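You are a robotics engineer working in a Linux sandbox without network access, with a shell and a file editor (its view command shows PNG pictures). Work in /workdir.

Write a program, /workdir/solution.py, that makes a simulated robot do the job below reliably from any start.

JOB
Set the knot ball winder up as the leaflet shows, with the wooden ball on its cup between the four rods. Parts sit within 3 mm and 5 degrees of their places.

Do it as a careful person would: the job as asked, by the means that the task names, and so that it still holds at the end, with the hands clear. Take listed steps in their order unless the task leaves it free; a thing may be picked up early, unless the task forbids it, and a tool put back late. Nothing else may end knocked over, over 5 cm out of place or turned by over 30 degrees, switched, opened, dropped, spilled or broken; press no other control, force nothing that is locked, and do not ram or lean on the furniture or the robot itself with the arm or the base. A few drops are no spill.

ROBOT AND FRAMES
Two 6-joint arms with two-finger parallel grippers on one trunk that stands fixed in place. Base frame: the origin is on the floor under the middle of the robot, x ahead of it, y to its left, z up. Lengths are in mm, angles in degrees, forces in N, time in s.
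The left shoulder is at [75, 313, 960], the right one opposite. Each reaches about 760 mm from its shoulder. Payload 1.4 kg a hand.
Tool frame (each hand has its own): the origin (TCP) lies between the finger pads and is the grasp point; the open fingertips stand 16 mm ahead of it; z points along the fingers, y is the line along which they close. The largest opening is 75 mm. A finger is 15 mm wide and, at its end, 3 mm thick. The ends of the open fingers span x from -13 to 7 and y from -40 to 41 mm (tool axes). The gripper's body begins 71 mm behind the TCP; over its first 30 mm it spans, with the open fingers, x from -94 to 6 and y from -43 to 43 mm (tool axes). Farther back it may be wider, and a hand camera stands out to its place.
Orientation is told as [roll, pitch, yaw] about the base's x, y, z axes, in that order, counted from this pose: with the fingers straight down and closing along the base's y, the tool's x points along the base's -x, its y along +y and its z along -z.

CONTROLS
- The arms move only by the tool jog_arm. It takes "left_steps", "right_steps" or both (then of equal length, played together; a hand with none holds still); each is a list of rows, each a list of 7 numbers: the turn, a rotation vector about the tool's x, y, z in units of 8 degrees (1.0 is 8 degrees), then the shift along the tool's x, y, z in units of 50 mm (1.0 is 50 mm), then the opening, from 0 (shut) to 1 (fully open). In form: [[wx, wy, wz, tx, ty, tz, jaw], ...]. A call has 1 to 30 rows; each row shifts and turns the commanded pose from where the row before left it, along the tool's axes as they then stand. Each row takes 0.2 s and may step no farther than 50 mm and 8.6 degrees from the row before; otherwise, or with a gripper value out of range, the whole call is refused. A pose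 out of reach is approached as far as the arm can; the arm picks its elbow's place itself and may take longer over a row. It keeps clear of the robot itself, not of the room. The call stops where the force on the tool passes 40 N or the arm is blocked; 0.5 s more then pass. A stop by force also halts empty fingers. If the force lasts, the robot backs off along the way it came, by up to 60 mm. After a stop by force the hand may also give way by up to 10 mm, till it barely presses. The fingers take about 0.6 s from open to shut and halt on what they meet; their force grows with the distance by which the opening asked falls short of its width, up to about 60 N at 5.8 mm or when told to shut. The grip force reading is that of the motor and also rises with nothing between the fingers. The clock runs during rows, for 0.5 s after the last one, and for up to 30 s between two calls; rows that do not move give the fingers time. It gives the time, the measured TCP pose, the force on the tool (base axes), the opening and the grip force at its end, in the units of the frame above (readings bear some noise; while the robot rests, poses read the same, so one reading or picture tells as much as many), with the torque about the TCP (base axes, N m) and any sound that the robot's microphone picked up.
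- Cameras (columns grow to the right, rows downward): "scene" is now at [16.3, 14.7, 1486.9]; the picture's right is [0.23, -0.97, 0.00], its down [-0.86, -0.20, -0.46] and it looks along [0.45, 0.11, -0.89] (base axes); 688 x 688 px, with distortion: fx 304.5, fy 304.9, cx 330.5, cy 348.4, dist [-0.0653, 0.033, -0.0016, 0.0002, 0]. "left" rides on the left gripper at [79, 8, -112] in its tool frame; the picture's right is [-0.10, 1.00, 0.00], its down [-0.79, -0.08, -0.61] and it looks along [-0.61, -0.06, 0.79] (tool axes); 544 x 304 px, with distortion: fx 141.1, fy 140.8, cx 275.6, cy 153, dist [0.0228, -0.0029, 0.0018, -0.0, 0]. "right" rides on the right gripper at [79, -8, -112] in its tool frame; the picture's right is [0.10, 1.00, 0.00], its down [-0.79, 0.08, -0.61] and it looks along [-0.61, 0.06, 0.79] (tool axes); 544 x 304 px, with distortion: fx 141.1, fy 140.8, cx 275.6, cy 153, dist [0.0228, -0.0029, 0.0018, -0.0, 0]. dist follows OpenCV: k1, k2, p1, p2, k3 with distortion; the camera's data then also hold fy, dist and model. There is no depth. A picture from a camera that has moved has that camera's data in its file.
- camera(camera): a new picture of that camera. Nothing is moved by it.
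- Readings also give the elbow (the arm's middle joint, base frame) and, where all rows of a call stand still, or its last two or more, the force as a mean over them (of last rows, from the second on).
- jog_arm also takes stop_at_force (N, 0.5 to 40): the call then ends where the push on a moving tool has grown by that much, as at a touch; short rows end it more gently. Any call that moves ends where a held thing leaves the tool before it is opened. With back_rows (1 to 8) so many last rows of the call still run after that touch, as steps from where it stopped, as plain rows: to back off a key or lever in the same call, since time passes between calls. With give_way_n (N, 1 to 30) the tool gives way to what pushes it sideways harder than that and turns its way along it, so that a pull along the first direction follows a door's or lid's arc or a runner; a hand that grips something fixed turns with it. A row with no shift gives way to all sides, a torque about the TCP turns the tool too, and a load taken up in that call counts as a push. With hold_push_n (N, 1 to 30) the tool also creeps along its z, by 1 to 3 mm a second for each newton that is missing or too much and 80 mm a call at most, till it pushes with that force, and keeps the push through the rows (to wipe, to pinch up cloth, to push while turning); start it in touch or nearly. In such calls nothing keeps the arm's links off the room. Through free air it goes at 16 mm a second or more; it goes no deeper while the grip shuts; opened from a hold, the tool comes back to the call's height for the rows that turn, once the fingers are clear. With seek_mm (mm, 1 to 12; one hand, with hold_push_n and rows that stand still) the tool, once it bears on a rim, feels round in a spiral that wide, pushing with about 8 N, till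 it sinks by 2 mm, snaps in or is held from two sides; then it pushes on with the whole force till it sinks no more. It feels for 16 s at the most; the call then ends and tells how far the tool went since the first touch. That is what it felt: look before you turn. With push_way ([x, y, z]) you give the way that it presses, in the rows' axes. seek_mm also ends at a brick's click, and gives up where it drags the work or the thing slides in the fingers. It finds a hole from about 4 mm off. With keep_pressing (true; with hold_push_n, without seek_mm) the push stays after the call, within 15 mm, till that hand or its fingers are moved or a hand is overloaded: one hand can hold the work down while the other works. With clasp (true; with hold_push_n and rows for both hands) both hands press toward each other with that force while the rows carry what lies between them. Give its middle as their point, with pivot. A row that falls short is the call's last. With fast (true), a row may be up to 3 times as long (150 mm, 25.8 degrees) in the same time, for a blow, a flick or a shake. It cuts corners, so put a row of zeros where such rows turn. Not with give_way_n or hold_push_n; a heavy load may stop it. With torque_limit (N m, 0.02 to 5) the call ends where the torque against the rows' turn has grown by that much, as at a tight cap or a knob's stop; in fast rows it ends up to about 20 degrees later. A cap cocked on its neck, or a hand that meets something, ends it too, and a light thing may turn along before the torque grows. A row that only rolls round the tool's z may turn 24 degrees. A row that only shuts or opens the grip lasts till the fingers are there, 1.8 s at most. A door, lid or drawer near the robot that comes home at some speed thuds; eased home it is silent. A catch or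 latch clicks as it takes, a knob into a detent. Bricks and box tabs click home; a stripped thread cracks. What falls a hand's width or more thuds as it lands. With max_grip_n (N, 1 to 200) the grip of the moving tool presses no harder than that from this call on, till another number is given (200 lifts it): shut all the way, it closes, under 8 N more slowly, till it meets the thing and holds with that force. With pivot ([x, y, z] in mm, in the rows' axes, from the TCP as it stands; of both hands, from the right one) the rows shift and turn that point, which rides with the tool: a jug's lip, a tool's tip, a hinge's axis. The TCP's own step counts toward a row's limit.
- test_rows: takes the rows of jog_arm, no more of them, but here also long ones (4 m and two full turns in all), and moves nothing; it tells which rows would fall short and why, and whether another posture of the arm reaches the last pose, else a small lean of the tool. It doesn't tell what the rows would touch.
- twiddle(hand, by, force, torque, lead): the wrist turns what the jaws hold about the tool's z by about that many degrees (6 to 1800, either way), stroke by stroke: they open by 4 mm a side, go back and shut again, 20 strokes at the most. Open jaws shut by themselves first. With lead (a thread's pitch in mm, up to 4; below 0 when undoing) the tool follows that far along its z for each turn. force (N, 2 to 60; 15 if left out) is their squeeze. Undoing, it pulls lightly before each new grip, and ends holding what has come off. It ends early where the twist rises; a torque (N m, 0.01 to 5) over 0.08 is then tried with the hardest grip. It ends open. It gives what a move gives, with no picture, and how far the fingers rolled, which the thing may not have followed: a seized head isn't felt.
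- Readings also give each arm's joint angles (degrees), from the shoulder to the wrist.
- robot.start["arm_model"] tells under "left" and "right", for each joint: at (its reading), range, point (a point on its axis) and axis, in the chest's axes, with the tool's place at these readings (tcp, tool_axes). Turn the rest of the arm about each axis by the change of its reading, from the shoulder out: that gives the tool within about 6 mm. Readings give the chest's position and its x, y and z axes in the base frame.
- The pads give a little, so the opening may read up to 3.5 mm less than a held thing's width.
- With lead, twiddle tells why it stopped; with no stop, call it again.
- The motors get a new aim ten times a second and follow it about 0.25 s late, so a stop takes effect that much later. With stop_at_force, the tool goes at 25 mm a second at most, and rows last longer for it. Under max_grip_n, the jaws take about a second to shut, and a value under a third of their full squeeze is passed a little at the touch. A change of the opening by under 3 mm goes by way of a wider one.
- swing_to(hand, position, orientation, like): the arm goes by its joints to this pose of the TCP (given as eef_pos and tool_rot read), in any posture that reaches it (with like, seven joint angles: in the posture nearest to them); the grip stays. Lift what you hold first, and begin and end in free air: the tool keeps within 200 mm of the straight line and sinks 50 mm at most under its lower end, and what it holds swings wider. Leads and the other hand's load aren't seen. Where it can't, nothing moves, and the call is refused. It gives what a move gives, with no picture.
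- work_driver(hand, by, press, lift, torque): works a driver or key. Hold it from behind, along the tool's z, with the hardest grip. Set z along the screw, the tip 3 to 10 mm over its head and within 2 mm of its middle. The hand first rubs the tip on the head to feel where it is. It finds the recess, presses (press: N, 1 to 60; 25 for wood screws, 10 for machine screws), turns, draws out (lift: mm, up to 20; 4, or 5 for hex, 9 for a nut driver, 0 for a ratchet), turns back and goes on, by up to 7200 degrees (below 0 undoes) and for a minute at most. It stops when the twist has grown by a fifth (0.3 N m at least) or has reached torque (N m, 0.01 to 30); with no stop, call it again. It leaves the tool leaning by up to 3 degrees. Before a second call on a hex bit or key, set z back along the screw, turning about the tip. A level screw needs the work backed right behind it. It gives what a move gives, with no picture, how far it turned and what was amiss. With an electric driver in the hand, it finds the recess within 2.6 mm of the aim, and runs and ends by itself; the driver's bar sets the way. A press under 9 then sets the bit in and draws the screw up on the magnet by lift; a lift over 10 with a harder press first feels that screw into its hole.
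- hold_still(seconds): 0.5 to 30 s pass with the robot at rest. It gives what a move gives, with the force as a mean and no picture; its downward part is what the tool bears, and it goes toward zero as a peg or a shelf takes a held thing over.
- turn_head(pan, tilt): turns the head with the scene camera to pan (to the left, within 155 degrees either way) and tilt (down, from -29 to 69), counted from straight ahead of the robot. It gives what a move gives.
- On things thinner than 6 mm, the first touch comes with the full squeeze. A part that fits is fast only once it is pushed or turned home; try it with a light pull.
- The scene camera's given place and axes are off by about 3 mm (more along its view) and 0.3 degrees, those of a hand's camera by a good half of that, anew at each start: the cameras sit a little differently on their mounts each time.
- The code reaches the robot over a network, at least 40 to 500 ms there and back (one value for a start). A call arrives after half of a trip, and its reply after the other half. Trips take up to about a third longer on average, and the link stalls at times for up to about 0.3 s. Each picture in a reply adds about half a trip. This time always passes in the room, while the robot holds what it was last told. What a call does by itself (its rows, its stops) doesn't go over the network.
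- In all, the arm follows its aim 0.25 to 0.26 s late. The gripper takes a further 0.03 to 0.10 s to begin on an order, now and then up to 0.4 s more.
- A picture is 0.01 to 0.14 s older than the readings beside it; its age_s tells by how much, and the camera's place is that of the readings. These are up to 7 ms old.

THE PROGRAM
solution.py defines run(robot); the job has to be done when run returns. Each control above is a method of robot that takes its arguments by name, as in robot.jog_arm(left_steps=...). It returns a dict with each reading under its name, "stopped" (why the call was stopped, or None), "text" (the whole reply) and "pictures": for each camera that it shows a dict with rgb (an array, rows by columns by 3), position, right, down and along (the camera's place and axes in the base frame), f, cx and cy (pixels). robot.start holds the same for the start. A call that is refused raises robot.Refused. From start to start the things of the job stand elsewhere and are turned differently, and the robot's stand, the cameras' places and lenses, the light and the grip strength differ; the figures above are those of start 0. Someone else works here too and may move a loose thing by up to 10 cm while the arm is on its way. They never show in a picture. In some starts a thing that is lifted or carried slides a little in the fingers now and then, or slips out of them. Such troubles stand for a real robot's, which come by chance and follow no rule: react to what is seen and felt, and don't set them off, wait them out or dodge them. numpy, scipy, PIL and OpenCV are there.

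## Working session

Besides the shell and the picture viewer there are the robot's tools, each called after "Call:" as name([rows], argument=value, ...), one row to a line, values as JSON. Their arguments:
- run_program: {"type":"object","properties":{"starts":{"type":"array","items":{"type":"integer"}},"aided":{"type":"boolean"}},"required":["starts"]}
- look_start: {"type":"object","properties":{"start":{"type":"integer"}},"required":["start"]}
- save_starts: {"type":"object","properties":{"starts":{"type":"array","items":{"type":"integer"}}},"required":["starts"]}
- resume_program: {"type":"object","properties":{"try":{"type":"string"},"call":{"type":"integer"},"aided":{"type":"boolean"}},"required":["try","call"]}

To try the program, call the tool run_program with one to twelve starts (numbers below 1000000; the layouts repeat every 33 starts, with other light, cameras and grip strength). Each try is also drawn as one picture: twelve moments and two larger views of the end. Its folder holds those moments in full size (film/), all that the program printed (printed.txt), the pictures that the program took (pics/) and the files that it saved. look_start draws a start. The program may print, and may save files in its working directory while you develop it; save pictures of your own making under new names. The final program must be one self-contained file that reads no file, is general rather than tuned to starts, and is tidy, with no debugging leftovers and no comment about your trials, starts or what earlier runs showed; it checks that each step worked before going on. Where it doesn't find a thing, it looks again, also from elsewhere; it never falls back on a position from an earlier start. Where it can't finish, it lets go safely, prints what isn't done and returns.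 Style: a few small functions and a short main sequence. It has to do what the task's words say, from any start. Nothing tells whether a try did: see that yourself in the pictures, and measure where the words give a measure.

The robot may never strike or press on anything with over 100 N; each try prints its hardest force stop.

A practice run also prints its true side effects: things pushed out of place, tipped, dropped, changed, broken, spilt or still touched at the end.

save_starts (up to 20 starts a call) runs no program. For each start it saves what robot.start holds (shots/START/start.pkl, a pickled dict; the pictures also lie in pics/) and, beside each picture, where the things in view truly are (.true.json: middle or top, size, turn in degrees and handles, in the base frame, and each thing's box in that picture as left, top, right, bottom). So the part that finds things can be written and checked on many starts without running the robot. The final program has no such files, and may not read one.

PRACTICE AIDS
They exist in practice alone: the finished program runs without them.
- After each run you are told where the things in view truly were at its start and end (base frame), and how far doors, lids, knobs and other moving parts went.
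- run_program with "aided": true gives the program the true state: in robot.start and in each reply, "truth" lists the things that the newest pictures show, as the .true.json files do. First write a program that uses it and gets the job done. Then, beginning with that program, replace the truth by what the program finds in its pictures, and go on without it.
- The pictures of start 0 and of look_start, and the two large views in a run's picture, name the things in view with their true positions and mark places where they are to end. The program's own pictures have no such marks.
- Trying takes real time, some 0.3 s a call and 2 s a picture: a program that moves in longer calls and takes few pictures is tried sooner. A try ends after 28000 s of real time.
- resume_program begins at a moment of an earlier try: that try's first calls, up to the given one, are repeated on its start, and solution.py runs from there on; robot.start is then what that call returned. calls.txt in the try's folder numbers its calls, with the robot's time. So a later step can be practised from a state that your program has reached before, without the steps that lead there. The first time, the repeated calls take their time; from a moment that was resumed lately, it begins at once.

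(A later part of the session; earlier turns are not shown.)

Call:
run_program(starts=[1,3,11], aided=true)

```text
start 1: the program ran to its end; ended at 409 s after 259 calls; force stops 0; side effects: none; picture: runs/017_start1/film.png
truly, at the start (base frame, mm): winding rod middle [534.0, 80.0, 805.0], turned -76.0 degrees; winding rod middle [546.0, 33.0, 805.0], turned -76.0 degrees; winding rod middle [488.0, 68.0, 805.0], turned -76.0 degrees; winding rod middle [499.0, 22.0, 805.0], turned -76.0 degrees; cup post middle [546.0, 150.0, 761.0], turned 44.0 degrees; wooden ball middle [423.0, -296.0, 759.0], turned -137.0 degrees; keeper plate middle [412.0, -197.0, 753.0], turned -21.0 degrees; rod block middle [493.0, 45.0, 751.0], turned -76.0 degrees; ball rest middle [555.0, -235.0, 746.0], turned -90.0 degrees
truly, at the end (base frame, mm): winding rod middle [477.0, -67.0, 805.0], turned -90.0 degrees; winding rod middle [477.0, -103.0, 805.0], turned -71.0 degrees; winding rod middle [513.0, -67.0, 805.0], turned -104.0 degrees; winding rod middle [513.0, -103.0, 805.0], turned -130.0 degrees; cup post middle [495.0, -85.0, 768.0], turned 22.0 degrees; wooden ball middle [495.0, -85.0, 806.0], turned -107.0 degrees; keeper plate middle [495.0, -85.0, 861.0], turned 0.0 degrees; ball rest middle [555.0, -235.0, 746.0], turned -90.0 degrees
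real 375s cpu 76s

start 3: the program ran to its end; ended at 456 s after 281 calls; force stops 0; side effects: none; picture: runs/017_start3/film.png
truly, at the start (base frame, mm): winding rod middle [514.0, 194.0, 805.0], turned -118.0 degrees; winding rod middle [491.0, 152.0, 805.0], turned -118.0 degrees; winding rod middle [471.0, 217.0, 805.0], turned -118.0 degrees; winding rod middle [449.0, 174.0, 805.0], turned -118.0 degrees; cup post middle [337.0, 136.0, 761.0], turned -14.0 degrees; wooden ball middle [518.0, -61.0, 759.0], turned 146.0 degrees; keeper plate middle [526.0, 68.0, 753.0], turned -171.0 degrees; rod block middle [460.0, 196.0, 751.0], turned -118.0 degrees; ball rest middle [455.0, -135.0, 746.0], turned -90.0 degrees; leaflet middle [682.0, -87.0, 873.0], turned -88.0 degrees
truly, at the end (base frame, mm): winding rod middle [377.0, 33.0, 805.0], turned -147.0 degrees; winding rod middle [377.0, -3.0, 805.0], turned 145.0 degrees; winding rod middle [413.0, 33.0, 805.0], turned -100.0 degrees; winding rod middle [413.0, -3.0, 805.0], turned -144.0 degrees; cup post middle [303.0, 218.0, 748.0], turned 16.0 degrees; wooden ball middle [388.0, 253.0, 759.0], turned -89.0 degrees; keeper plate middle [395.0, 15.0, 861.0], turned -179.0 degrees; rod block middle [460.0, 196.0, 751.0], turned -118.0 degrees; ball rest middle [455.0, -135.0, 746.0], turned -90.0 degrees
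real 415s cpu 96s

start 11: the program ran to its end; ended at 421 s after 266 calls; force stops 0; side effects: none; picture: runs/017_start11/film.png
truly, at the start (base frame, mm): winding rod middle [580.0, 199.0, 805.0], turned -82.0 degrees; winding rod middle [587.0, 152.0, 805.0], turned -82.0 degrees; winding rod middle [532.0, 192.0, 805.0], turned -82.0 degrees; winding rod middle [539.0, 145.0, 805.0], turned -82.0 degrees; cup post middle [522.0, 76.0, 761.0], turned -61.0 degrees; wooden ball middle [538.0, -241.0, 759.0], turned 90.0 degrees; keeper plate middle [489.0, -156.0, 753.0], turned 95.0 degrees; cord end fuser plug middle [480.0, 553.0, 830.0], turned 180.0 degrees; fuser plunger middle [330.0, 800.0, 886.0], slid to -0.0 (shut 0.0, open 22.0); cord end fuser cord middle [479.0, 641.0, 760.0]; ball rest middle [605.0, -185.0, 746.0], turned -90.0 degrees; cord end fuser middle [400.0, 800.0, 813.0], turned 180.0 degrees; rod block middle [536.0, 168.0, 751.0], turned -82.0 degrees; fuser power key middle [475.0, 830.0, 792.0], slid to -0.0 (shut 0.0, open 2.0)
truly, at the end (base frame, mm): winding rod middle [527.0, -53.0, 805.0], turned -75.0 degrees; winding rod middle [527.0, -17.0, 805.0], turned -100.0 degrees; winding rod middle [563.0, -53.0, 805.0], turned -121.0 degrees; winding rod middle [563.0, -17.0, 805.0], turned -72.0 degrees; cup post middle [545.0, -35.0, 768.0], turned -71.0 degrees; wooden ball middle [545.0, -35.0, 806.0], turned 108.0 degrees; keeper plate middle [545.0, -35.0, 861.0], turned 91.0 degrees; rod block middle [534.0, 168.0, 751.0], turned -82.0 degrees
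truly, parts that move: fuser plunger slides from 0 (shut) to 22 (open) mm: -0 at the start, -0 to -0 on the way, -0 at the end; fuser power key slides from 0 (shut) to 2 (open) mm: -0 at the start, -0 to -0 on the way, -0 at the end
real 376s cpu 82s
```

```bash
cd /workdir; ls; ls dev runs; wc -l dev/*.py; cat solution.py; cat dev/lg
```

```text
dev
pics
runs
shots
solution.py
start0
dev:
__pycache__
arm.py
core.py
dbg.py
edge.py
exp1.py
exp2.py
exp3.py
harness.py
job.py
kin.py
lg
lib.py
ov.py
plot.py
rp.py
show.py
survey.py
vis.py

runs:
003_start7
004_start7
005_start7
006_start7
007_start0
007_start1
007_start10
007_start11
007_start12
007_start2
007_start3
007_start4
007_start5
007_start6
007_start8
007_start9
008_start5
008_start7
008_start8
009_start7
009_start8
010_start7
010_start8
011_start7
012_start7
013_start7
014_start7
015_start7
016_start7
017_start1
017_start11
017_start3
  163 dev/arm.py
  364 dev/core.py
   30 dev/dbg.py
   52 dev/edge.py
   43 dev/exp1.py
   27 dev/exp2.py
   62 dev/exp3.py
   47 dev/harness.py
  364 dev/job.py
   35 dev/kin.py
   44 dev/lib.py
   18 dev/ov.py
    9 dev/plot.py
   12 dev/rp.py
   14 dev/show.py
   69 dev/survey.py
   24 dev/vis.py
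 1377 total
import sys;sys.path.insert(0,'/workdir/dev')
import harness, job
def run(robot): harness.launch(job.run, robot)
#!/bin/bash
# lg RUN LEVEL : log lines indented by less than LEVEL
for f in /workdir/runs/$1*/out.txt; do echo "== $f"; grep -vE "^ {${2:-3},}" $f | sed -E 's/ +/ /g; s/\[ /[/g; s/-0\.([] ])/0\1/g' | cut -c1-${3:-150}; done
```

```bash
cd /workdir; cat dev/core.py
```

```text
import copy

import cv2
import numpy as np
from scipy.ndimage import gaussian_filter1d
from scipy.spatial.transform import Rotation

UP = np.array([0.0, 0.0, 1.0])
TABLE_Z = 740.0
BASE_TOP = TABLE_Z + 22
PEG, SHOULDER = 15.0, 101.0
CLEAR_Z = TABLE_Z + 165
FINGERS_DOWN = np.diag([-1.0, 1.0, -1.0])
JOINTS = [0, 1, 3, 4, 5, 6]
DEAD_BAND = np.array([0.22, 0.95, 0.55, 0.6, 0.48, 0.42])
SAG = np.array([0.0, 0.0, 0.2, -0.1, 0.0, 0.0])


class Trouble(Exception):
    """A step could not be done."""


def unit(v):
    return v / np.maximum(np.linalg.norm(v, axis=-1, keepdims=True), 1e-9)


def turn(degrees):
    return cv2.Rodrigues(np.radians(np.asarray(degrees, float)))[0]


def turn_of(R):
    return Rotation.from_matrix(R).as_rotvec(degrees=True)


def pose(p=(0, 0, 0), R=np.eye(3)):
    T = np.eye(4)
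    T[:3, :3], T[:3, 3] = R, p
    return T


def moved(T, step):
    """T shifted (mm) and turned about its own origin (degrees), in base axes."""
    step = np.r_[step, 0, 0, 0]
    return pose(T[:3, 3] + step[:3], turn(step[3:6]) @ T[:3, :3])


def step_to(A, B):
    return np.r_[B[:3, 3] - A[:3, 3], turn_of(B[:3, :3] @ A[:3, :3].T)]


def line(A, B, pace, degrees):
    """Evenly spaced poses after A up to B."""
    step = step_to(A, B)
    count = int(max(np.linalg.norm(step[:3]) / pace, np.linalg.norm(step[3:]) / degrees)) + 1
    return [moved(A, step * k / count) for k in range(1, count + 1)]


def place(T, points):
    return np.asarray(points, float) @ T[:3, :3].T + T[:3, 3]


def leaning(heading, tilt):
    return turn([0, 0, heading]) @ turn([0, -tilt, 0]) @ FINGERS_DOWN


class View:
    def __init__(self, picture):
        self.rgb = picture["rgb"].astype(np.float32)
        self.K = np.array([[picture["f"], 0, picture["cx"]],
                           [0, picture.get("fy", picture["f"]), picture["cy"]], [0, 0, 1.0]])
        self.dist = np.array(picture.get("dist", np.zeros(5)), float)
        axes = np.array([picture["right"], picture["down"], picture["along"]]).T
        self.T = pose(picture["position"], Rotation.from_matrix(axes).as_matrix())
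        self.hidden = np.zeros(self.rgb.shape[:2], np.uint8)
        self.channels = {}

    @property
    def eye(self):
        return self.T[:3, 3]

    def pixels(self, points):
        c = (points - self.eye) @ self.T[:3, :3]
        depth = np.maximum(c[..., 2], 0.3 * np.hypot(c[..., 0], c[..., 1]) + 1e-6)
        x, y = c[..., 0] / depth, c[..., 1] / depth
        r = x * x + y * y
        k1, k2, p1, p2, k3 = self.dist
        g = 1 + r * (k1 + r * (k2 + r * k3))
        u = x * g + 2 * p1 * x * y + p2 * (r + 2 * x * x)
        v = y * g + 2 * p2 * x * y + p1 * (r + 2 * y * y)
        return np.stack([u, v], -1) * np.diag(self.K)[:2] + self.K[:2, 2]

    def rays(self, uv):
        n = cv2.undistortPoints(np.asarray(uv, float).reshape(-1, 1, 2), self.K, self.dist)[:, 0]
        return unit(np.c_[n, np.ones(len(n))] @ self.T[:3, :3].T)

    def on_level(self, uv, z):
        rays = self.rays(uv)
        return self.eye + rays * ((z - self.eye[2]) / rays[:, 2:])

    def without(self, solids):
        """The same view, with what lies behind these convex clouds of points left out."""
        view = copy.copy(self)
        view.hidden = self.hidden.copy()
        for points in solids:
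            cv2.fillConvexPoly(view.hidden, cv2.convexHull(np.int32(np.round(self.pixels(points)))), 255)
        return view

    def channel(self, weights):
        """Two mixes of the colours, evened out for light, and their gradients."""
        if weights not in self.channels:
            light = cv2.GaussianBlur(self.rgb.mean(2), (0, 0), 12) + 12
            image = self.rgb @ np.float32(weights).T / light[..., None]
            self.channels[weights] = image, np.gradient(cv2.GaussianBlur(image, (0, 0), 1.4), axis=(1, 0))
        return self.channels[weights]


def sample(image, uv, outside=0.0):
    flat = np.float32(uv).reshape(-1, uv.shape[-2], 2)
    values = cv2.remap(image, flat, None, cv2.INTER_LINEAR, borderValue=(outside,) * 4)
    return values.reshape(uv.shape[:-1] + image.shape[2:])


# Outlines are rows of a point, its tangent, the outward direction and the sign of the contrast.
def ring(centre, radius, count, sign, axis=UP):
    a = unit(np.cross(axis, [0.6, 0.8, 0.01]))
    angles = np.arange(count)[:, None] * 2 * np.pi / count
    out = np.cos(angles) * a + np.sin(angles) * np.cross(axis, a)
    return np.c_[centre + radius * out, np.cross(axis, out), out, np.full(count, sign)]


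def edge(a, b, out, count, sign):
    a, b = np.asarray(a, float), np.asarray(b, float)
    along = (np.arange(count)[:, None] + 0.5) / count
    return np.c_[a + along * (b - a), np.tile(np.r_[unit(b - a), out, sign], (count, 1))]


def arc(toward, radius, z, angles, sign):
    """Points of a level circle at these angles either side of a direction."""
    ahead, angles = unit(toward * [1, 1, 0]), np.radians(np.r_[angles, np.negative(angles)])[:, None]
    out = np.cos(angles) * ahead + np.sin(angles) * np.cross(UP, ahead)
    return np.c_[z * UP + radius * out, np.cross(UP, out), out, np.full(len(out), sign)]


def flanks(eye, radius, z0, z1, count, sign):
    """The two silhouette lines of an upright cylinder."""
    angle = np.degrees(np.arccos(min(1.0, radius / np.hypot(*eye[:2]))))
    return np.vstack([edge(radius * out + z0 * UP, radius * out + z1 * UP, out, count, sign)
                      for out in arc(eye, 1, 0, [angle], sign)[:, :3]])


def slab(eye, half_x, half_y, top, count, sign, bottom=None):
    """The edges of a flat box; top edges that face the eye have no sure contrast."""
    parts = []
    for out in np.array([[1.0, 0, 0], [0, 1, 0], [-1, 0, 0], [0, -1, 0]]):
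        middle, side = out * [half_x, half_y, 0] + top * UP, np.cross(UP, out) * [half_x, half_y, 0]
        facing = (eye - middle) @ out > 0
        parts.append(edge(middle - side, middle + side, out, count // 2 if facing else count, 0 if facing else sign))
        if facing and bottom is not None:
            parts.append(edge(middle - side, middle + side, out, count, sign) + np.r_[(bottom - top) * UP, np.zeros(7)])
    return np.vstack(parts)


def shifted(outline, eye, by):
    return outline(eye - by) + np.r_[by, np.zeros(7)]


INNER = np.array([[18.0, -18, 0], [18, 18, 0], [-18, -18, 0], [-18, 18, 0]])
OUTER = np.array([[42.0, 0, 0], [-42, 0, 0], [0, 42, 0], [0, -42, 0]])
SLOTS = np.array([[0.0, 24, -PEG], [0, -24, -PEG], [48, 24, -PEG], [48, -24, -PEG]])


def base_outline(eye):
    holes = [ring(c, 4.45, 10, 1) for c in [np.zeros(3), *INNER, *OUTER]]
    return np.vstack(holes + [slab(eye, 60, 60, 0, 22, 1)])


def block_outline(eye):
    return np.vstack([slab(eye, 66, 42, 0, 20, 1), ring([-48, 0, 0], 4.45, 10, 1)])


def rest_outline(eye):
    return slab(eye, 25, 25, 12, 10, 1)


def standing_rod_outline(eye):
    return np.vstack([flanks(eye, 6, 16, 100, 12, 0), arc(eye, 6, PEG, [0, 30, 60], 0),
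                      arc(eye, 6, SHOULDER, [8, 24, 45], 0), flanks(eye, 4, 104, 115, 3, 0),
                      arc(eye, 4, 115, [10, 30], 0), arc(-eye, 3.3, 116, [10, 30, 50], 0)])


def rod_outline(eye):
    return np.vstack([standing_rod_outline(eye), flanks(eye, 4, 1, 8, 3, 0), arc(eye, 3.3, 0, [0, 20, 40, 60], 0)])


def post_outline(eye):
    return np.vstack([flanks(eye, 4, 1, 8, 3, -1), arc(eye, 3, 0, [0, 25, 50], -1), arc(eye, 6.5, 14, [52, 66], -1),
                      flanks(eye, 6.5, 16, 26, 4, -1), arc(eye, 11, 37, [48, 62, 76], -1), flanks(eye, 11, 37, 42, 2, -1),
                      arc(eye, 11, 42, [10, 35], 0), arc(-eye, 11, 42, [15, 45, 70], 0), arc(-eye, 8, 42, [15, 45, 70], 0)])


def ball_outline(eye):
    k = 19 / np.linalg.norm(eye)
    return ring(eye * k * k, 19 * np.sqrt(1 - k * k), 36, 0, unit(eye))


def keeper_outline(eye):
    ahead = unit(eye * [1, 1, 0])
    holes = [ring(c + 8 * UP, 4.6, 8, 0) for c in INNER if c @ ahead > -20]
    return np.vstack([slab(eye, 28, 28, 8, 10, -1, bottom=0), *holes,
                      arc(eye, 8, 8, [15, 45], 0), flanks(eye, 8, 8, 26, 3, 0), ring(26 * UP, 8, 8, 0)])


GREY, YELLOW, RED, WARM = (1 / 3, 1 / 3, 1 / 3), (0.3, 0.6, -1.45), (1, -1.3, 0), (1, 0, -1.45)


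class Kind:
    """A sort of thing.

    solid: a stack of (half x, half y, corner radius, bottom, top); level: its origin's height when at rest;
    tint: its lightness, redness and yellowness against the table's; patch: height and radius of that colour;
    grip: the height at which it is held, and its width there.
    """

    def __init__(self, name, solid, outline=None, colours=(GREY, WARM), contrast=0.05, level=TABLE_Z,
                 tint=None, patch=None, yaws=(0,), grip=None, size_doubt=0.0):
        self.name, self.solid, self.outline, self.colours, self.contrast = name, solid, outline, colours, contrast
        self.level, self.tint, self.patch, self.yaws, self.grip = level, tint, patch, yaws, grip
        self.size_doubt = size_doubt
        out = ring(np.zeros(3), 1, 12, 0)[:, :3]
        self.shells = [np.vstack([np.sign(out) * [x, y, 0] + r * out + z * UP for z in (z0, (z0 + z1) / 2, z1)])
                       for x, y, r, z0, z1 in solid]

    def distance(self, T, points):
        local = place(np.linalg.inv(T), points)
        gaps = []
        for x, y, r, z0, z1 in self.solid:
            beside = np.abs(local[..., :2]) - [x, y]
            beside = np.linalg.norm(np.maximum(beside, 0), axis=-1) + np.minimum(beside.max(-1), 0) - r
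            gaps.append(np.maximum(beside, np.abs(local[..., 2] - (z0 + z1) / 2) - (z1 - z0) / 2).min())
        return min(gaps)

    def fit(self, view, prior, cov, draws=3000, outline=None):
        """Blur falsifies a small thing's size, so its distance is left to the prior."""
        ray = np.r_[unit(place(prior, self.shells[0].mean(0)) - view.eye), 0, 0, 0]
        total = cov + self.size_doubt ** 2 * np.outer(ray, ray)
        found = fit(view, self.colours, outline or self.outline, prior, total, self.contrast, draws)
        gain = cov @ np.linalg.inv(total)
        found.T = moved(prior, gain @ step_to(prior, found.T))
        found.cov = cov - gain @ (total - found.cov) @ gain.T
        return found


BASE = Kind("base", [(60, 60, 0, -22, 0)], base_outline, contrast=0.08, level=BASE_TOP,
            tint=(-0.63, 0.11, -0.08), patch=(0, 55), yaws=(0, 30, -30))
BLOCK = Kind("rod block", [(66, 42, 0, -22, 0)], block_outline, contrast=0.04, level=BASE_TOP,
             tint=(-0.42, 0.11, 0.04), patch=(0, 45), yaws=range(0, 360, 30))
REST = Kind("ball rest", [(25, 25, 0, 0, 12)], rest_outline, tint=(-0.42, 0.11, 0.06), patch=(12, 25), yaws=(0, 30, -30))
ROD = Kind("rod", [(0, 0, 6, 0, 116)], rod_outline, contrast=0.04, grip=(90, 12), size_doubt=4)
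POST = Kind("cup post", [(0, 0, 6.5, 0, 37), (0, 0, 11, 37, 42)], post_outline, (YELLOW, GREY),
            tint=(-0.5, 0.15, 0.6), patch=(32, 10), grip=(39.5, 22), size_doubt=12)
BALL = Kind("ball", [(0, 0, 19, -10, 10), (0, 0, 14, -19, 19)], ball_outline, contrast=0.04, level=TABLE_Z + 19,
            tint=(-0.1, 0.06, 0.07), patch=(0, 18), grip=(1, 38), size_doubt=5)
KEEPER = Kind("keeper", [(28, 28, 0, 0, 8), (0, 0, 8, 8, 26)], keeper_outline, (RED, GREY), 0.06,
              tint=(-0.7, 0.78, -0.15), patch=(8, 26), yaws=(0, 30, -30), grip=(24, 16), size_doubt=2)
LEAFLET = Kind("leaflet", [(135 - z / 2, 210, 0, z - 10, z + 30) for z in range(0, 260, 30)])
PAD = np.array([-2.0, 0, 5])
FINGER = [(16, -13, 3), (6, -20, 4), (-6, -30, 7), (-18, -42, 10), (-30, -55, 14), (-42, -75, 20), (-55, -95, 28)]


def finger_points(opening, side):
    return np.array([[x, side * (opening / 2 + y), z] for z, far, thick in FINGER
                     for x in np.linspace(7, far, 2 - far // 9) for y in (0, thick)])


def box_points(low, high):
    return np.stack(np.meshgrid(*[np.linspace(a, b, 2 + (b - a) // 14) for a, b in zip(low, high)]), -1).reshape(-1, 3)


BODY = box_points((-94, -43, -101), (6, 43, -58))
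BACK = np.vstack([box_points((0, -20, -130), (100, 20, -104)), box_points((-130, -35, -190), (-15, 35, -110))])


def hand_points(opening):
    return np.vstack([finger_points(opening, 1), finger_points(opening, -1), BODY, BACK])


def traced(view, outline, T):
    """Pixels, picture normals, signs and pixel shift per step of the visible outline at T."""
    rows = outline(place(np.linalg.inv(T), view.eye))
    points = place(T, rows[:, :3])
    uv = view.pixels(points)
    slope = np.stack([(view.pixels(points + 0.01 * e) - uv) / 0.01 for e in np.eye(3)], -1)
    tangent, out = (np.einsum("nij,nj->ni", slope, rows[:, k:k + 3] @ T[:3, :3].T) for k in (3, 6))
    normal = unit(tangent)[:, ::-1] * [1, -1]
    normal *= np.sign(np.sum(normal * out, 1))[:, None]
    shift = np.concatenate([slope, np.radians(np.cross((points - T[:3, 3])[:, None], slope))], -1)
    seen = sample(view.hidden, uv, 255) == 0
    return uv[seen], normal[seen], rows[seen, 9], shift[seen]


def signed(slope, sign):
    return np.where(sign == 0, np.hypot(slope[..., 0], slope[..., 1]), slope[..., 0] * sign)


class Fit:
    """A pose, its covariance, and how well and at how many points the outline met edges there."""

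    def __init__(self, T, cov, score, share, count):
        self.T, self.cov, self.score, self.share, self.count = T, cov, score, share, count


def snap(view, image, outline, T, prior, cov, contrast):
    """Pulls the outline from T onto the nearest edges, held by the prior."""
    stiffness = np.linalg.inv(cov)
    for reach in (3.0, 2.0, 1.5, 1.5):
        uv, normal, sign, shift = traced(view, outline, T)
        if len(uv) < 6:
            return Fit(prior, cov, -1e9, 0.0, 0)
        offsets = np.arange(-reach - 1.5, reach + 1.6, 0.5)
        profile = sample(image, uv[:, None] + normal[:, None] * offsets[:, None])
        slope = signed(2 * gaussian_filter1d(profile, 1.1, axis=1, order=1), sign[:, None])
        peak = np.argmax(slope[:, 3:-3], 1) + 3
        a, b, c = (slope[np.arange(len(uv)), peak + k] for k in (-1, 0, 1))
        gap = offsets[peak] + 0.5 * np.clip(0.5 * (a - c) / np.minimum(a - 2 * b + c, -1e-9), -1, 1)
        trust = np.tanh(np.maximum(b, 0) / contrast) ** 2 * (b >= np.maximum(a, c))
        J, away, step = np.einsum("ni,nij->nj", normal, shift), step_to(prior, T), np.zeros(6)
        for width in (reach / 2, reach / 3, reach / 4, reach / 4):
            weight = trust / (1 + ((gap - J @ step) / width) ** 2) ** 2
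            info = J.T * (weight / 0.5 ** 2)
            step = np.linalg.solve(info @ J + stiffness, info @ gap - stiffness @ away)
        T = moved(T, step)
    good = np.sum(trust * np.exp(-0.5 * ((gap - J @ step) / 0.6) ** 2))
    away = step_to(prior, T)
    return Fit(T, np.linalg.inv(info @ J + stiffness), good - 0.25 * away @ stiffness @ away,
               good / len(uv), len(uv))


def fit(view, weights, outline, prior, cov, contrast=0.05, draws=3000):
    """The pose near the prior at which the outline lies best on the picture's edges."""
    image, (across, down) = view.channel(weights)
    uv, normal, sign, shift = traced(view, outline, prior)
    if len(uv) < 6:
        return Fit(prior, cov, -1e9, 0.0, 0)
    normals = np.random.default_rng(0).standard_normal((draws, 6))
    steps = normals @ np.linalg.cholesky(cov).T
    at = uv + np.tensordot(steps, shift, (1, 2))
    slope = sample(across, at) * normal[:, :1] + sample(down, at) * normal[:, 1:]
    score = np.tanh(signed(slope, sign) / contrast) * (sample(view.hidden, at, 255) == 0)
    score = score.sum(1) - 0.25 * (normals ** 2).sum(1)
    starts = [prior] + [moved(prior, steps[i]) for i in np.argsort(-score)[:6]]
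    best = max((snap(view, image, outline, T, prior, cov, contrast) for T in starts), key=lambda f: f.score)
    return snap(view, image, outline, best.T, prior, cov, contrast)


def spread(*sigmas):
    return np.diag(np.square(np.array(sigmas, float)))


def about(T, tool, *sigmas):
    """Covariance of a held thing at T that may shift along, and turn about, the tool's axes at the pads."""
    axes = tool[:3, :3]
    J = np.kron(np.eye(2), axes)
    J[:3, 3:] = np.radians(np.cross(axes.T, T[:3, 3] - place(tool, PAD))).T
    return J @ spread(*sigmas) @ J.T
```

```bash
cd /workdir; cat dev/arm.py; cat dev/survey.py
```

```text
from core import *

ERROR_SIGMA = np.array([0.8, 1, 1, 3, 3, 2.5, 10, 7, 4, 1.5, 1.5, 2] + [1.3] * 3 + [0.3] * 3)


class Arm:
    """An arm whose true pose is its reading plus an error that is learnt from pictures of the base."""

    def __init__(self, robot, hand):
        self.robot, self.hand = robot, hand
        model, start = robot.start["arm_model"][hand], robot.start
        chest = pose(start["chest position"], np.array(start["chest axes"]).T)
        self.zero, self.limits = np.array(model["at"])[JOINTS], np.array(model["range"])[JOINTS]
        self.points = place(chest, model["point"])[JOINTS]
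        self.axes = unit(np.array(model["axis"])[JOINTS] @ chest[:3, :3].T)
        self.tool = chest @ pose(model["tcp"], Rotation.from_matrix(np.array(model["tool_axes"]).T).as_matrix())
        self.error, self.error_cov = np.zeros(18), np.diag(ERROR_SIGMA ** 2)
        self.q = self.zero
        self.take(start)
        self.command, self.opening = self.read, 75.0
        self.calibrated = self.parked = False

    def forward(self, q):
        T, joints = np.eye(4), []
        for point, axis, angle in zip(self.points, self.axes, q - self.zero):
            joints.append((place(T, point), T[:3, :3] @ axis))
            R = turn(axis * angle)
            T = T @ pose(point - R @ point, R)
        T = T @ self.tool
        points, axes = np.array(joints).transpose(1, 0, 2)
        return T, np.c_[np.radians(np.cross(axes, T[:3, 3] - points)), axes].T

    def inverse(self, T, q):
        scale = np.array([1, 1, 1, 4, 4, 4.0])
        for _ in range(30):
            now, J = self.forward(q)
            miss, J = step_to(now, T) * scale, J * scale[:, None]
            if np.linalg.norm(miss) < 0.01:
                break
            dq = np.linalg.solve(J.T @ J + 0.02 * np.eye(6), J.T @ miss)
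            q = np.clip(q + dq * min(1, 20 / np.abs(dq).max()), *self.limits.T)
        return q, np.linalg.norm(miss)

    def true_pose(self, q, e):
        """The error holds joint offsets, shifts of the mount and of the tool, and a passing rest."""
        return moved(self.forward(q + e[:6])[0] @ pose(e[9:12]), e[12:] + np.r_[e[6:9], 0, 0, 0])

    def joints_for(self, T, q):
        e = self.error
        q, miss = self.inverse(moved(T, -e[12:] - np.r_[e[6:9], 0, 0, 0]) @ pose(-e[9:12]), q + e[:6])
        q = q - e[:6]
        inside = np.all((q > self.limits[:, 0] + 2) & (q < self.limits[:, 1] - 2))
        return q if miss < 0.5 and q[2] > 12 and inside else None

    @property
    def T(self):
        return self.true_pose(self.q, self.error)

    def take(self, reply):
        hand, before = self.hand, self.q
        R = Rotation.from_euler("xyz", reply[hand + "_tool_rot"], degrees=True).as_matrix() @ FINGERS_DOWN
        self.read = pose(reply[hand + "_eef_pos"], R)
        self.q = self.inverse(self.read, np.array(reply[hand + "_joint angles"])[JOINTS])[0]
        self.width = reply[hand + "_width"]
        self.force = np.array(reply[hand + "_contact_force"])  #D
        keep = np.r_[np.ones(12), np.full(6, np.exp(-0.1 - np.linalg.norm(self.q - before) / 15))]
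        self.error = self.error * keep
        self.error_cov = self.error_cov * np.outer(keep, keep) + np.diag((1 - keep ** 2) * ERROR_SIGMA ** 2)

    def jog(self, poses, **options):
        rows, self.parked = [], False
        for target in poses:
            for T in line(self.command, target, 45, 8):
                step = np.linalg.inv(self.command) @ T
                rows.append(np.r_[turn_of(step[:3, :3]) / 8, step[:3, 3] / 50, self.opening / 75].tolist())
                self.command = T
        for first in range(0, len(rows), 30):
            reply = self.robot.jog_arm(**{self.hand + "_steps": rows[first:first + 30]}, **options)
            self.take(reply)
            if reply["stopped"] or "out of reach" in reply["text"] or "measured one" in reply["text"]:
                self.swing(self.read)
                raise Trouble(f"the {self.hand} arm was stopped: {reply['stopped']}")

    def path(self, targets, pace):
        path, T = [self.q], self.T
        for target in targets:
            for between in line(T, target, pace, 5):
                path.append(self.joints_for(between, path[-1]))
                if path[-1] is None:
                    raise Trouble(f"the {self.hand} arm can't reach {np.round(between[:3, 3])}")
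            T = target

    def move(self, *targets, pace=25.0, urge=6.0):
        """Straight lines through true poses; each joint's aim leads it by its friction."""
        path = self.path(targets, pace)
        lead, aims = np.zeros(6), []
        for q, dq in zip(path[1:], np.diff(path, axis=0)):
            lead = np.clip(lead + urge * dq, -DEAD_BAND, DEAD_BAND)
            aims.append(q + lead - SAG)
        aims.append(path[-1] - SAG + 0.5 * lead)
        self.jog([self.forward(q)[0] for q in aims])

    def settle(self, T, point, tolerance):
        """Nudges the tool till this point of it stands over its place at T."""
        for attempt in range(5):
            miss = place(T, point) - place(self.T, point)
            if np.linalg.norm(miss * [1, 1, 0.35]) < tolerance:
                break
            self.move(T, urge=6.0 + 4 * attempt)
        print("    settle", attempt, place(T, point) - place(self.T, point))  #D

    def swing(self, T):
        angles = Rotation.from_matrix(T[:3, :3] @ FINGERS_DOWN).as_euler("xyz", degrees=True)
        self.take(self.robot.swing_to(hand=self.hand, position=T[:3, 3].tolist(), orientation=angles.tolist()))
        self.command = T

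    def rise(self, z, pace=25.0):
        if self.T[2, 3] < z - 3:
            self.move(moved(self.T, [0, 0, z - self.T[2, 3]]), pace=pace)

    def park(self):
        if not self.parked:
            home = pose([250, self.points[0, 1], 1040], leaning(0, 30))
            if self.calibrated:
                self.rise(CLEAR_Z)
                self.move(home, pace=40)
            else:
                self.swing(home)
        self.parked = True

    def grip(self, opening):
        self.opening = float(opening)
        self.jog([self.command])

    def heading(self, p):
        x, y = (p - self.points[0])[:2]
        return np.degrees(np.arctan2(y, x))

    def look(self):
        view = View(self.robot.camera(camera=self.hand)["pictures"][self.hand])
        view.mount = np.linalg.inv(self.read) @ view.T
        view.T = self.T @ view.mount
        view.hidden[215:] = 255
        return view.without(place(self.T, p) for p in (finger_points(self.width, 1), finger_points(self.width, -1), BODY))

    def calibrate(self, view, base):
        """Corrects the arm's error from where the base shows in the picture."""
        before = self.T  #D
        seen_from = np.linalg.inv(self.T) @ base
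        H = np.array([step_to(base, self.true_pose(self.q, self.error + 0.01 * e) @ seen_from) / -0.01
                      for e in np.eye(18)]).T
        cov = H @ self.error_cov @ H.T
        found = BASE.fit(view, base, cov, 20000 if np.trace(cov) > 100 else 1000)
        good = found.share > 0.5 and found.count > 30
        if good:
            gain = self.error_cov @ H.T @ np.linalg.inv(cov)
            seen_from = np.linalg.inv(self.T) @ found.T
            for _ in range(3):
                self.error = self.error + gain @ step_to(base, self.T @ seen_from)
            self.error_cov = self.error_cov - gain @ (cov - found.cov) @ gain.T
        print(f"    #{self.robot.n} cal {self.hand} {found.share:.2f}/{found.count}", step_to(before, self.T))  #D
        return good
from core import *

GRID = np.dstack([*np.meshgrid(np.arange(140, 860, 2.0), np.arange(-460, 460, 2.0), indexing="ij"), np.zeros((360, 460))])


def tints(view, z):
    """The picture laid out at height z, as lightness, redness and yellowness against the table's."""
    rgb = np.log(cv2.GaussianBlur(sample(view.rgb, view.pixels(GRID + z * UP)), (0, 0), 1) + 12)
    tint = np.dstack([rgb.mean(2), rgb[..., 0] - rgb[..., 1], rgb[..., 1] - rgb[..., 2]])
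    middle = tint[(np.abs(GRID[..., 0] - 500) < 110) & (np.abs(GRID[..., 1]) < 380)]
    return tint - np.median(middle[middle[:, 2] > np.percentile(middle[:, 2], 30)], 0)


def disc(radius):
    return cv2.getStructuringElement(cv2.MORPH_ELLIPSE, (int(radius) | 1,) * 2)


def largest_hull(mask):
    shapes = cv2.findContours(cv2.morphologyEx(np.uint8(mask), cv2.MORPH_OPEN, disc(5)), cv2.RETR_EXTERNAL,
                              cv2.CHAIN_APPROX_SIMPLE)[0]
    return cv2.convexHull(max(shapes, key=cv2.contourArea)) if shapes else np.zeros((1, 1, 2), np.int32)


def filled(hull):
    return cv2.fillConvexPoly(np.zeros(GRID.shape[:2], np.uint8), hull, 1) > 0


def free_table(view):
    """Where the table top shows, less the leaflet, and the leaflet's pose."""
    tint = tints(view, TABLE_Z)
    table = filled(largest_hull((np.abs(tint) < [0.35, 0.06, 0.09]).all(2)))
    paper = largest_hull(table & (tint[..., 0] > -0.3) & (tint[..., 2] < -0.11) & (GRID[..., 0] > 400))
    if cv2.contourArea(paper) < 3000:
        return table, None
    corners = cv2.approxPolyDP(paper, 4, True)[:, 0]
    corners = GRID[corners[:, 1], corners[:, 0]]
    a, b = max(zip(corners, np.roll(corners, 1, 0)), key=lambda ends: ends[0][1] - ends[1][1])
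    back = np.cross(unit(a - b), UP)
    leaflet = pose((a + b) / 2 + 135 * back + TABLE_Z * UP, np.c_[back, unit(a - b), UP])
    return table & ~filled(paper), leaflet


def spots(view, kind, area, count):
    """The places in the area whose colour is most like that of this kind."""
    height, radius = kind.patch
    z, tint = kind.level + height, np.array(kind.tint)
    miss = (tints(view, z) - tint) / ([0.2, 0.025, 0.04] + np.abs(tint) * [0.1, 0.2, 0.4])
    alike = np.exp(-0.5 * (miss ** 2).sum(2)).astype(np.float32)
    inner, outer = (cv2.filter2D(alike, -1, disc(r) / disc(r).sum()) for r in (radius, 1.7 * radius))
    score = inner - 0.7 * outer
    below = view.eye + (GRID + z * UP - view.eye) * (view.eye[2] - TABLE_Z) / (view.eye[2] - z)
    score *= sample(np.uint8(area), (below - GRID[0, 0])[..., 1::-1] / 2)
    peaks = np.argwhere((score == cv2.dilate(score, disc(2 * radius))) & (score > max(0.06, 0.4 * score.max())))
    peaks = sorted(map(tuple, peaks), key=lambda at: -score[at])[:count]
    return [(GRID[at] + kind.level * UP, score[at]) for at in peaks]


def search(view, kind, area, outline=None):
    """The best outline fit among the spots of the right colour."""
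    best = None
    for point, score in spots(view, kind, area, 3):
        slack = 2 + kind.patch[1] / 5
        cov = spread(slack, slack, 1, 0.2, 0.2, 10 if len(kind.yaws) > 1 else 0.1)
        for yaw in kind.yaws:
            found = kind.fit(view, pose(point, turn([0, 0, yaw])), cov, 1500, outline)
            found.colour = score
            if best is None or found.share + score > best.share + best.colour:
                best = found
    return best
```

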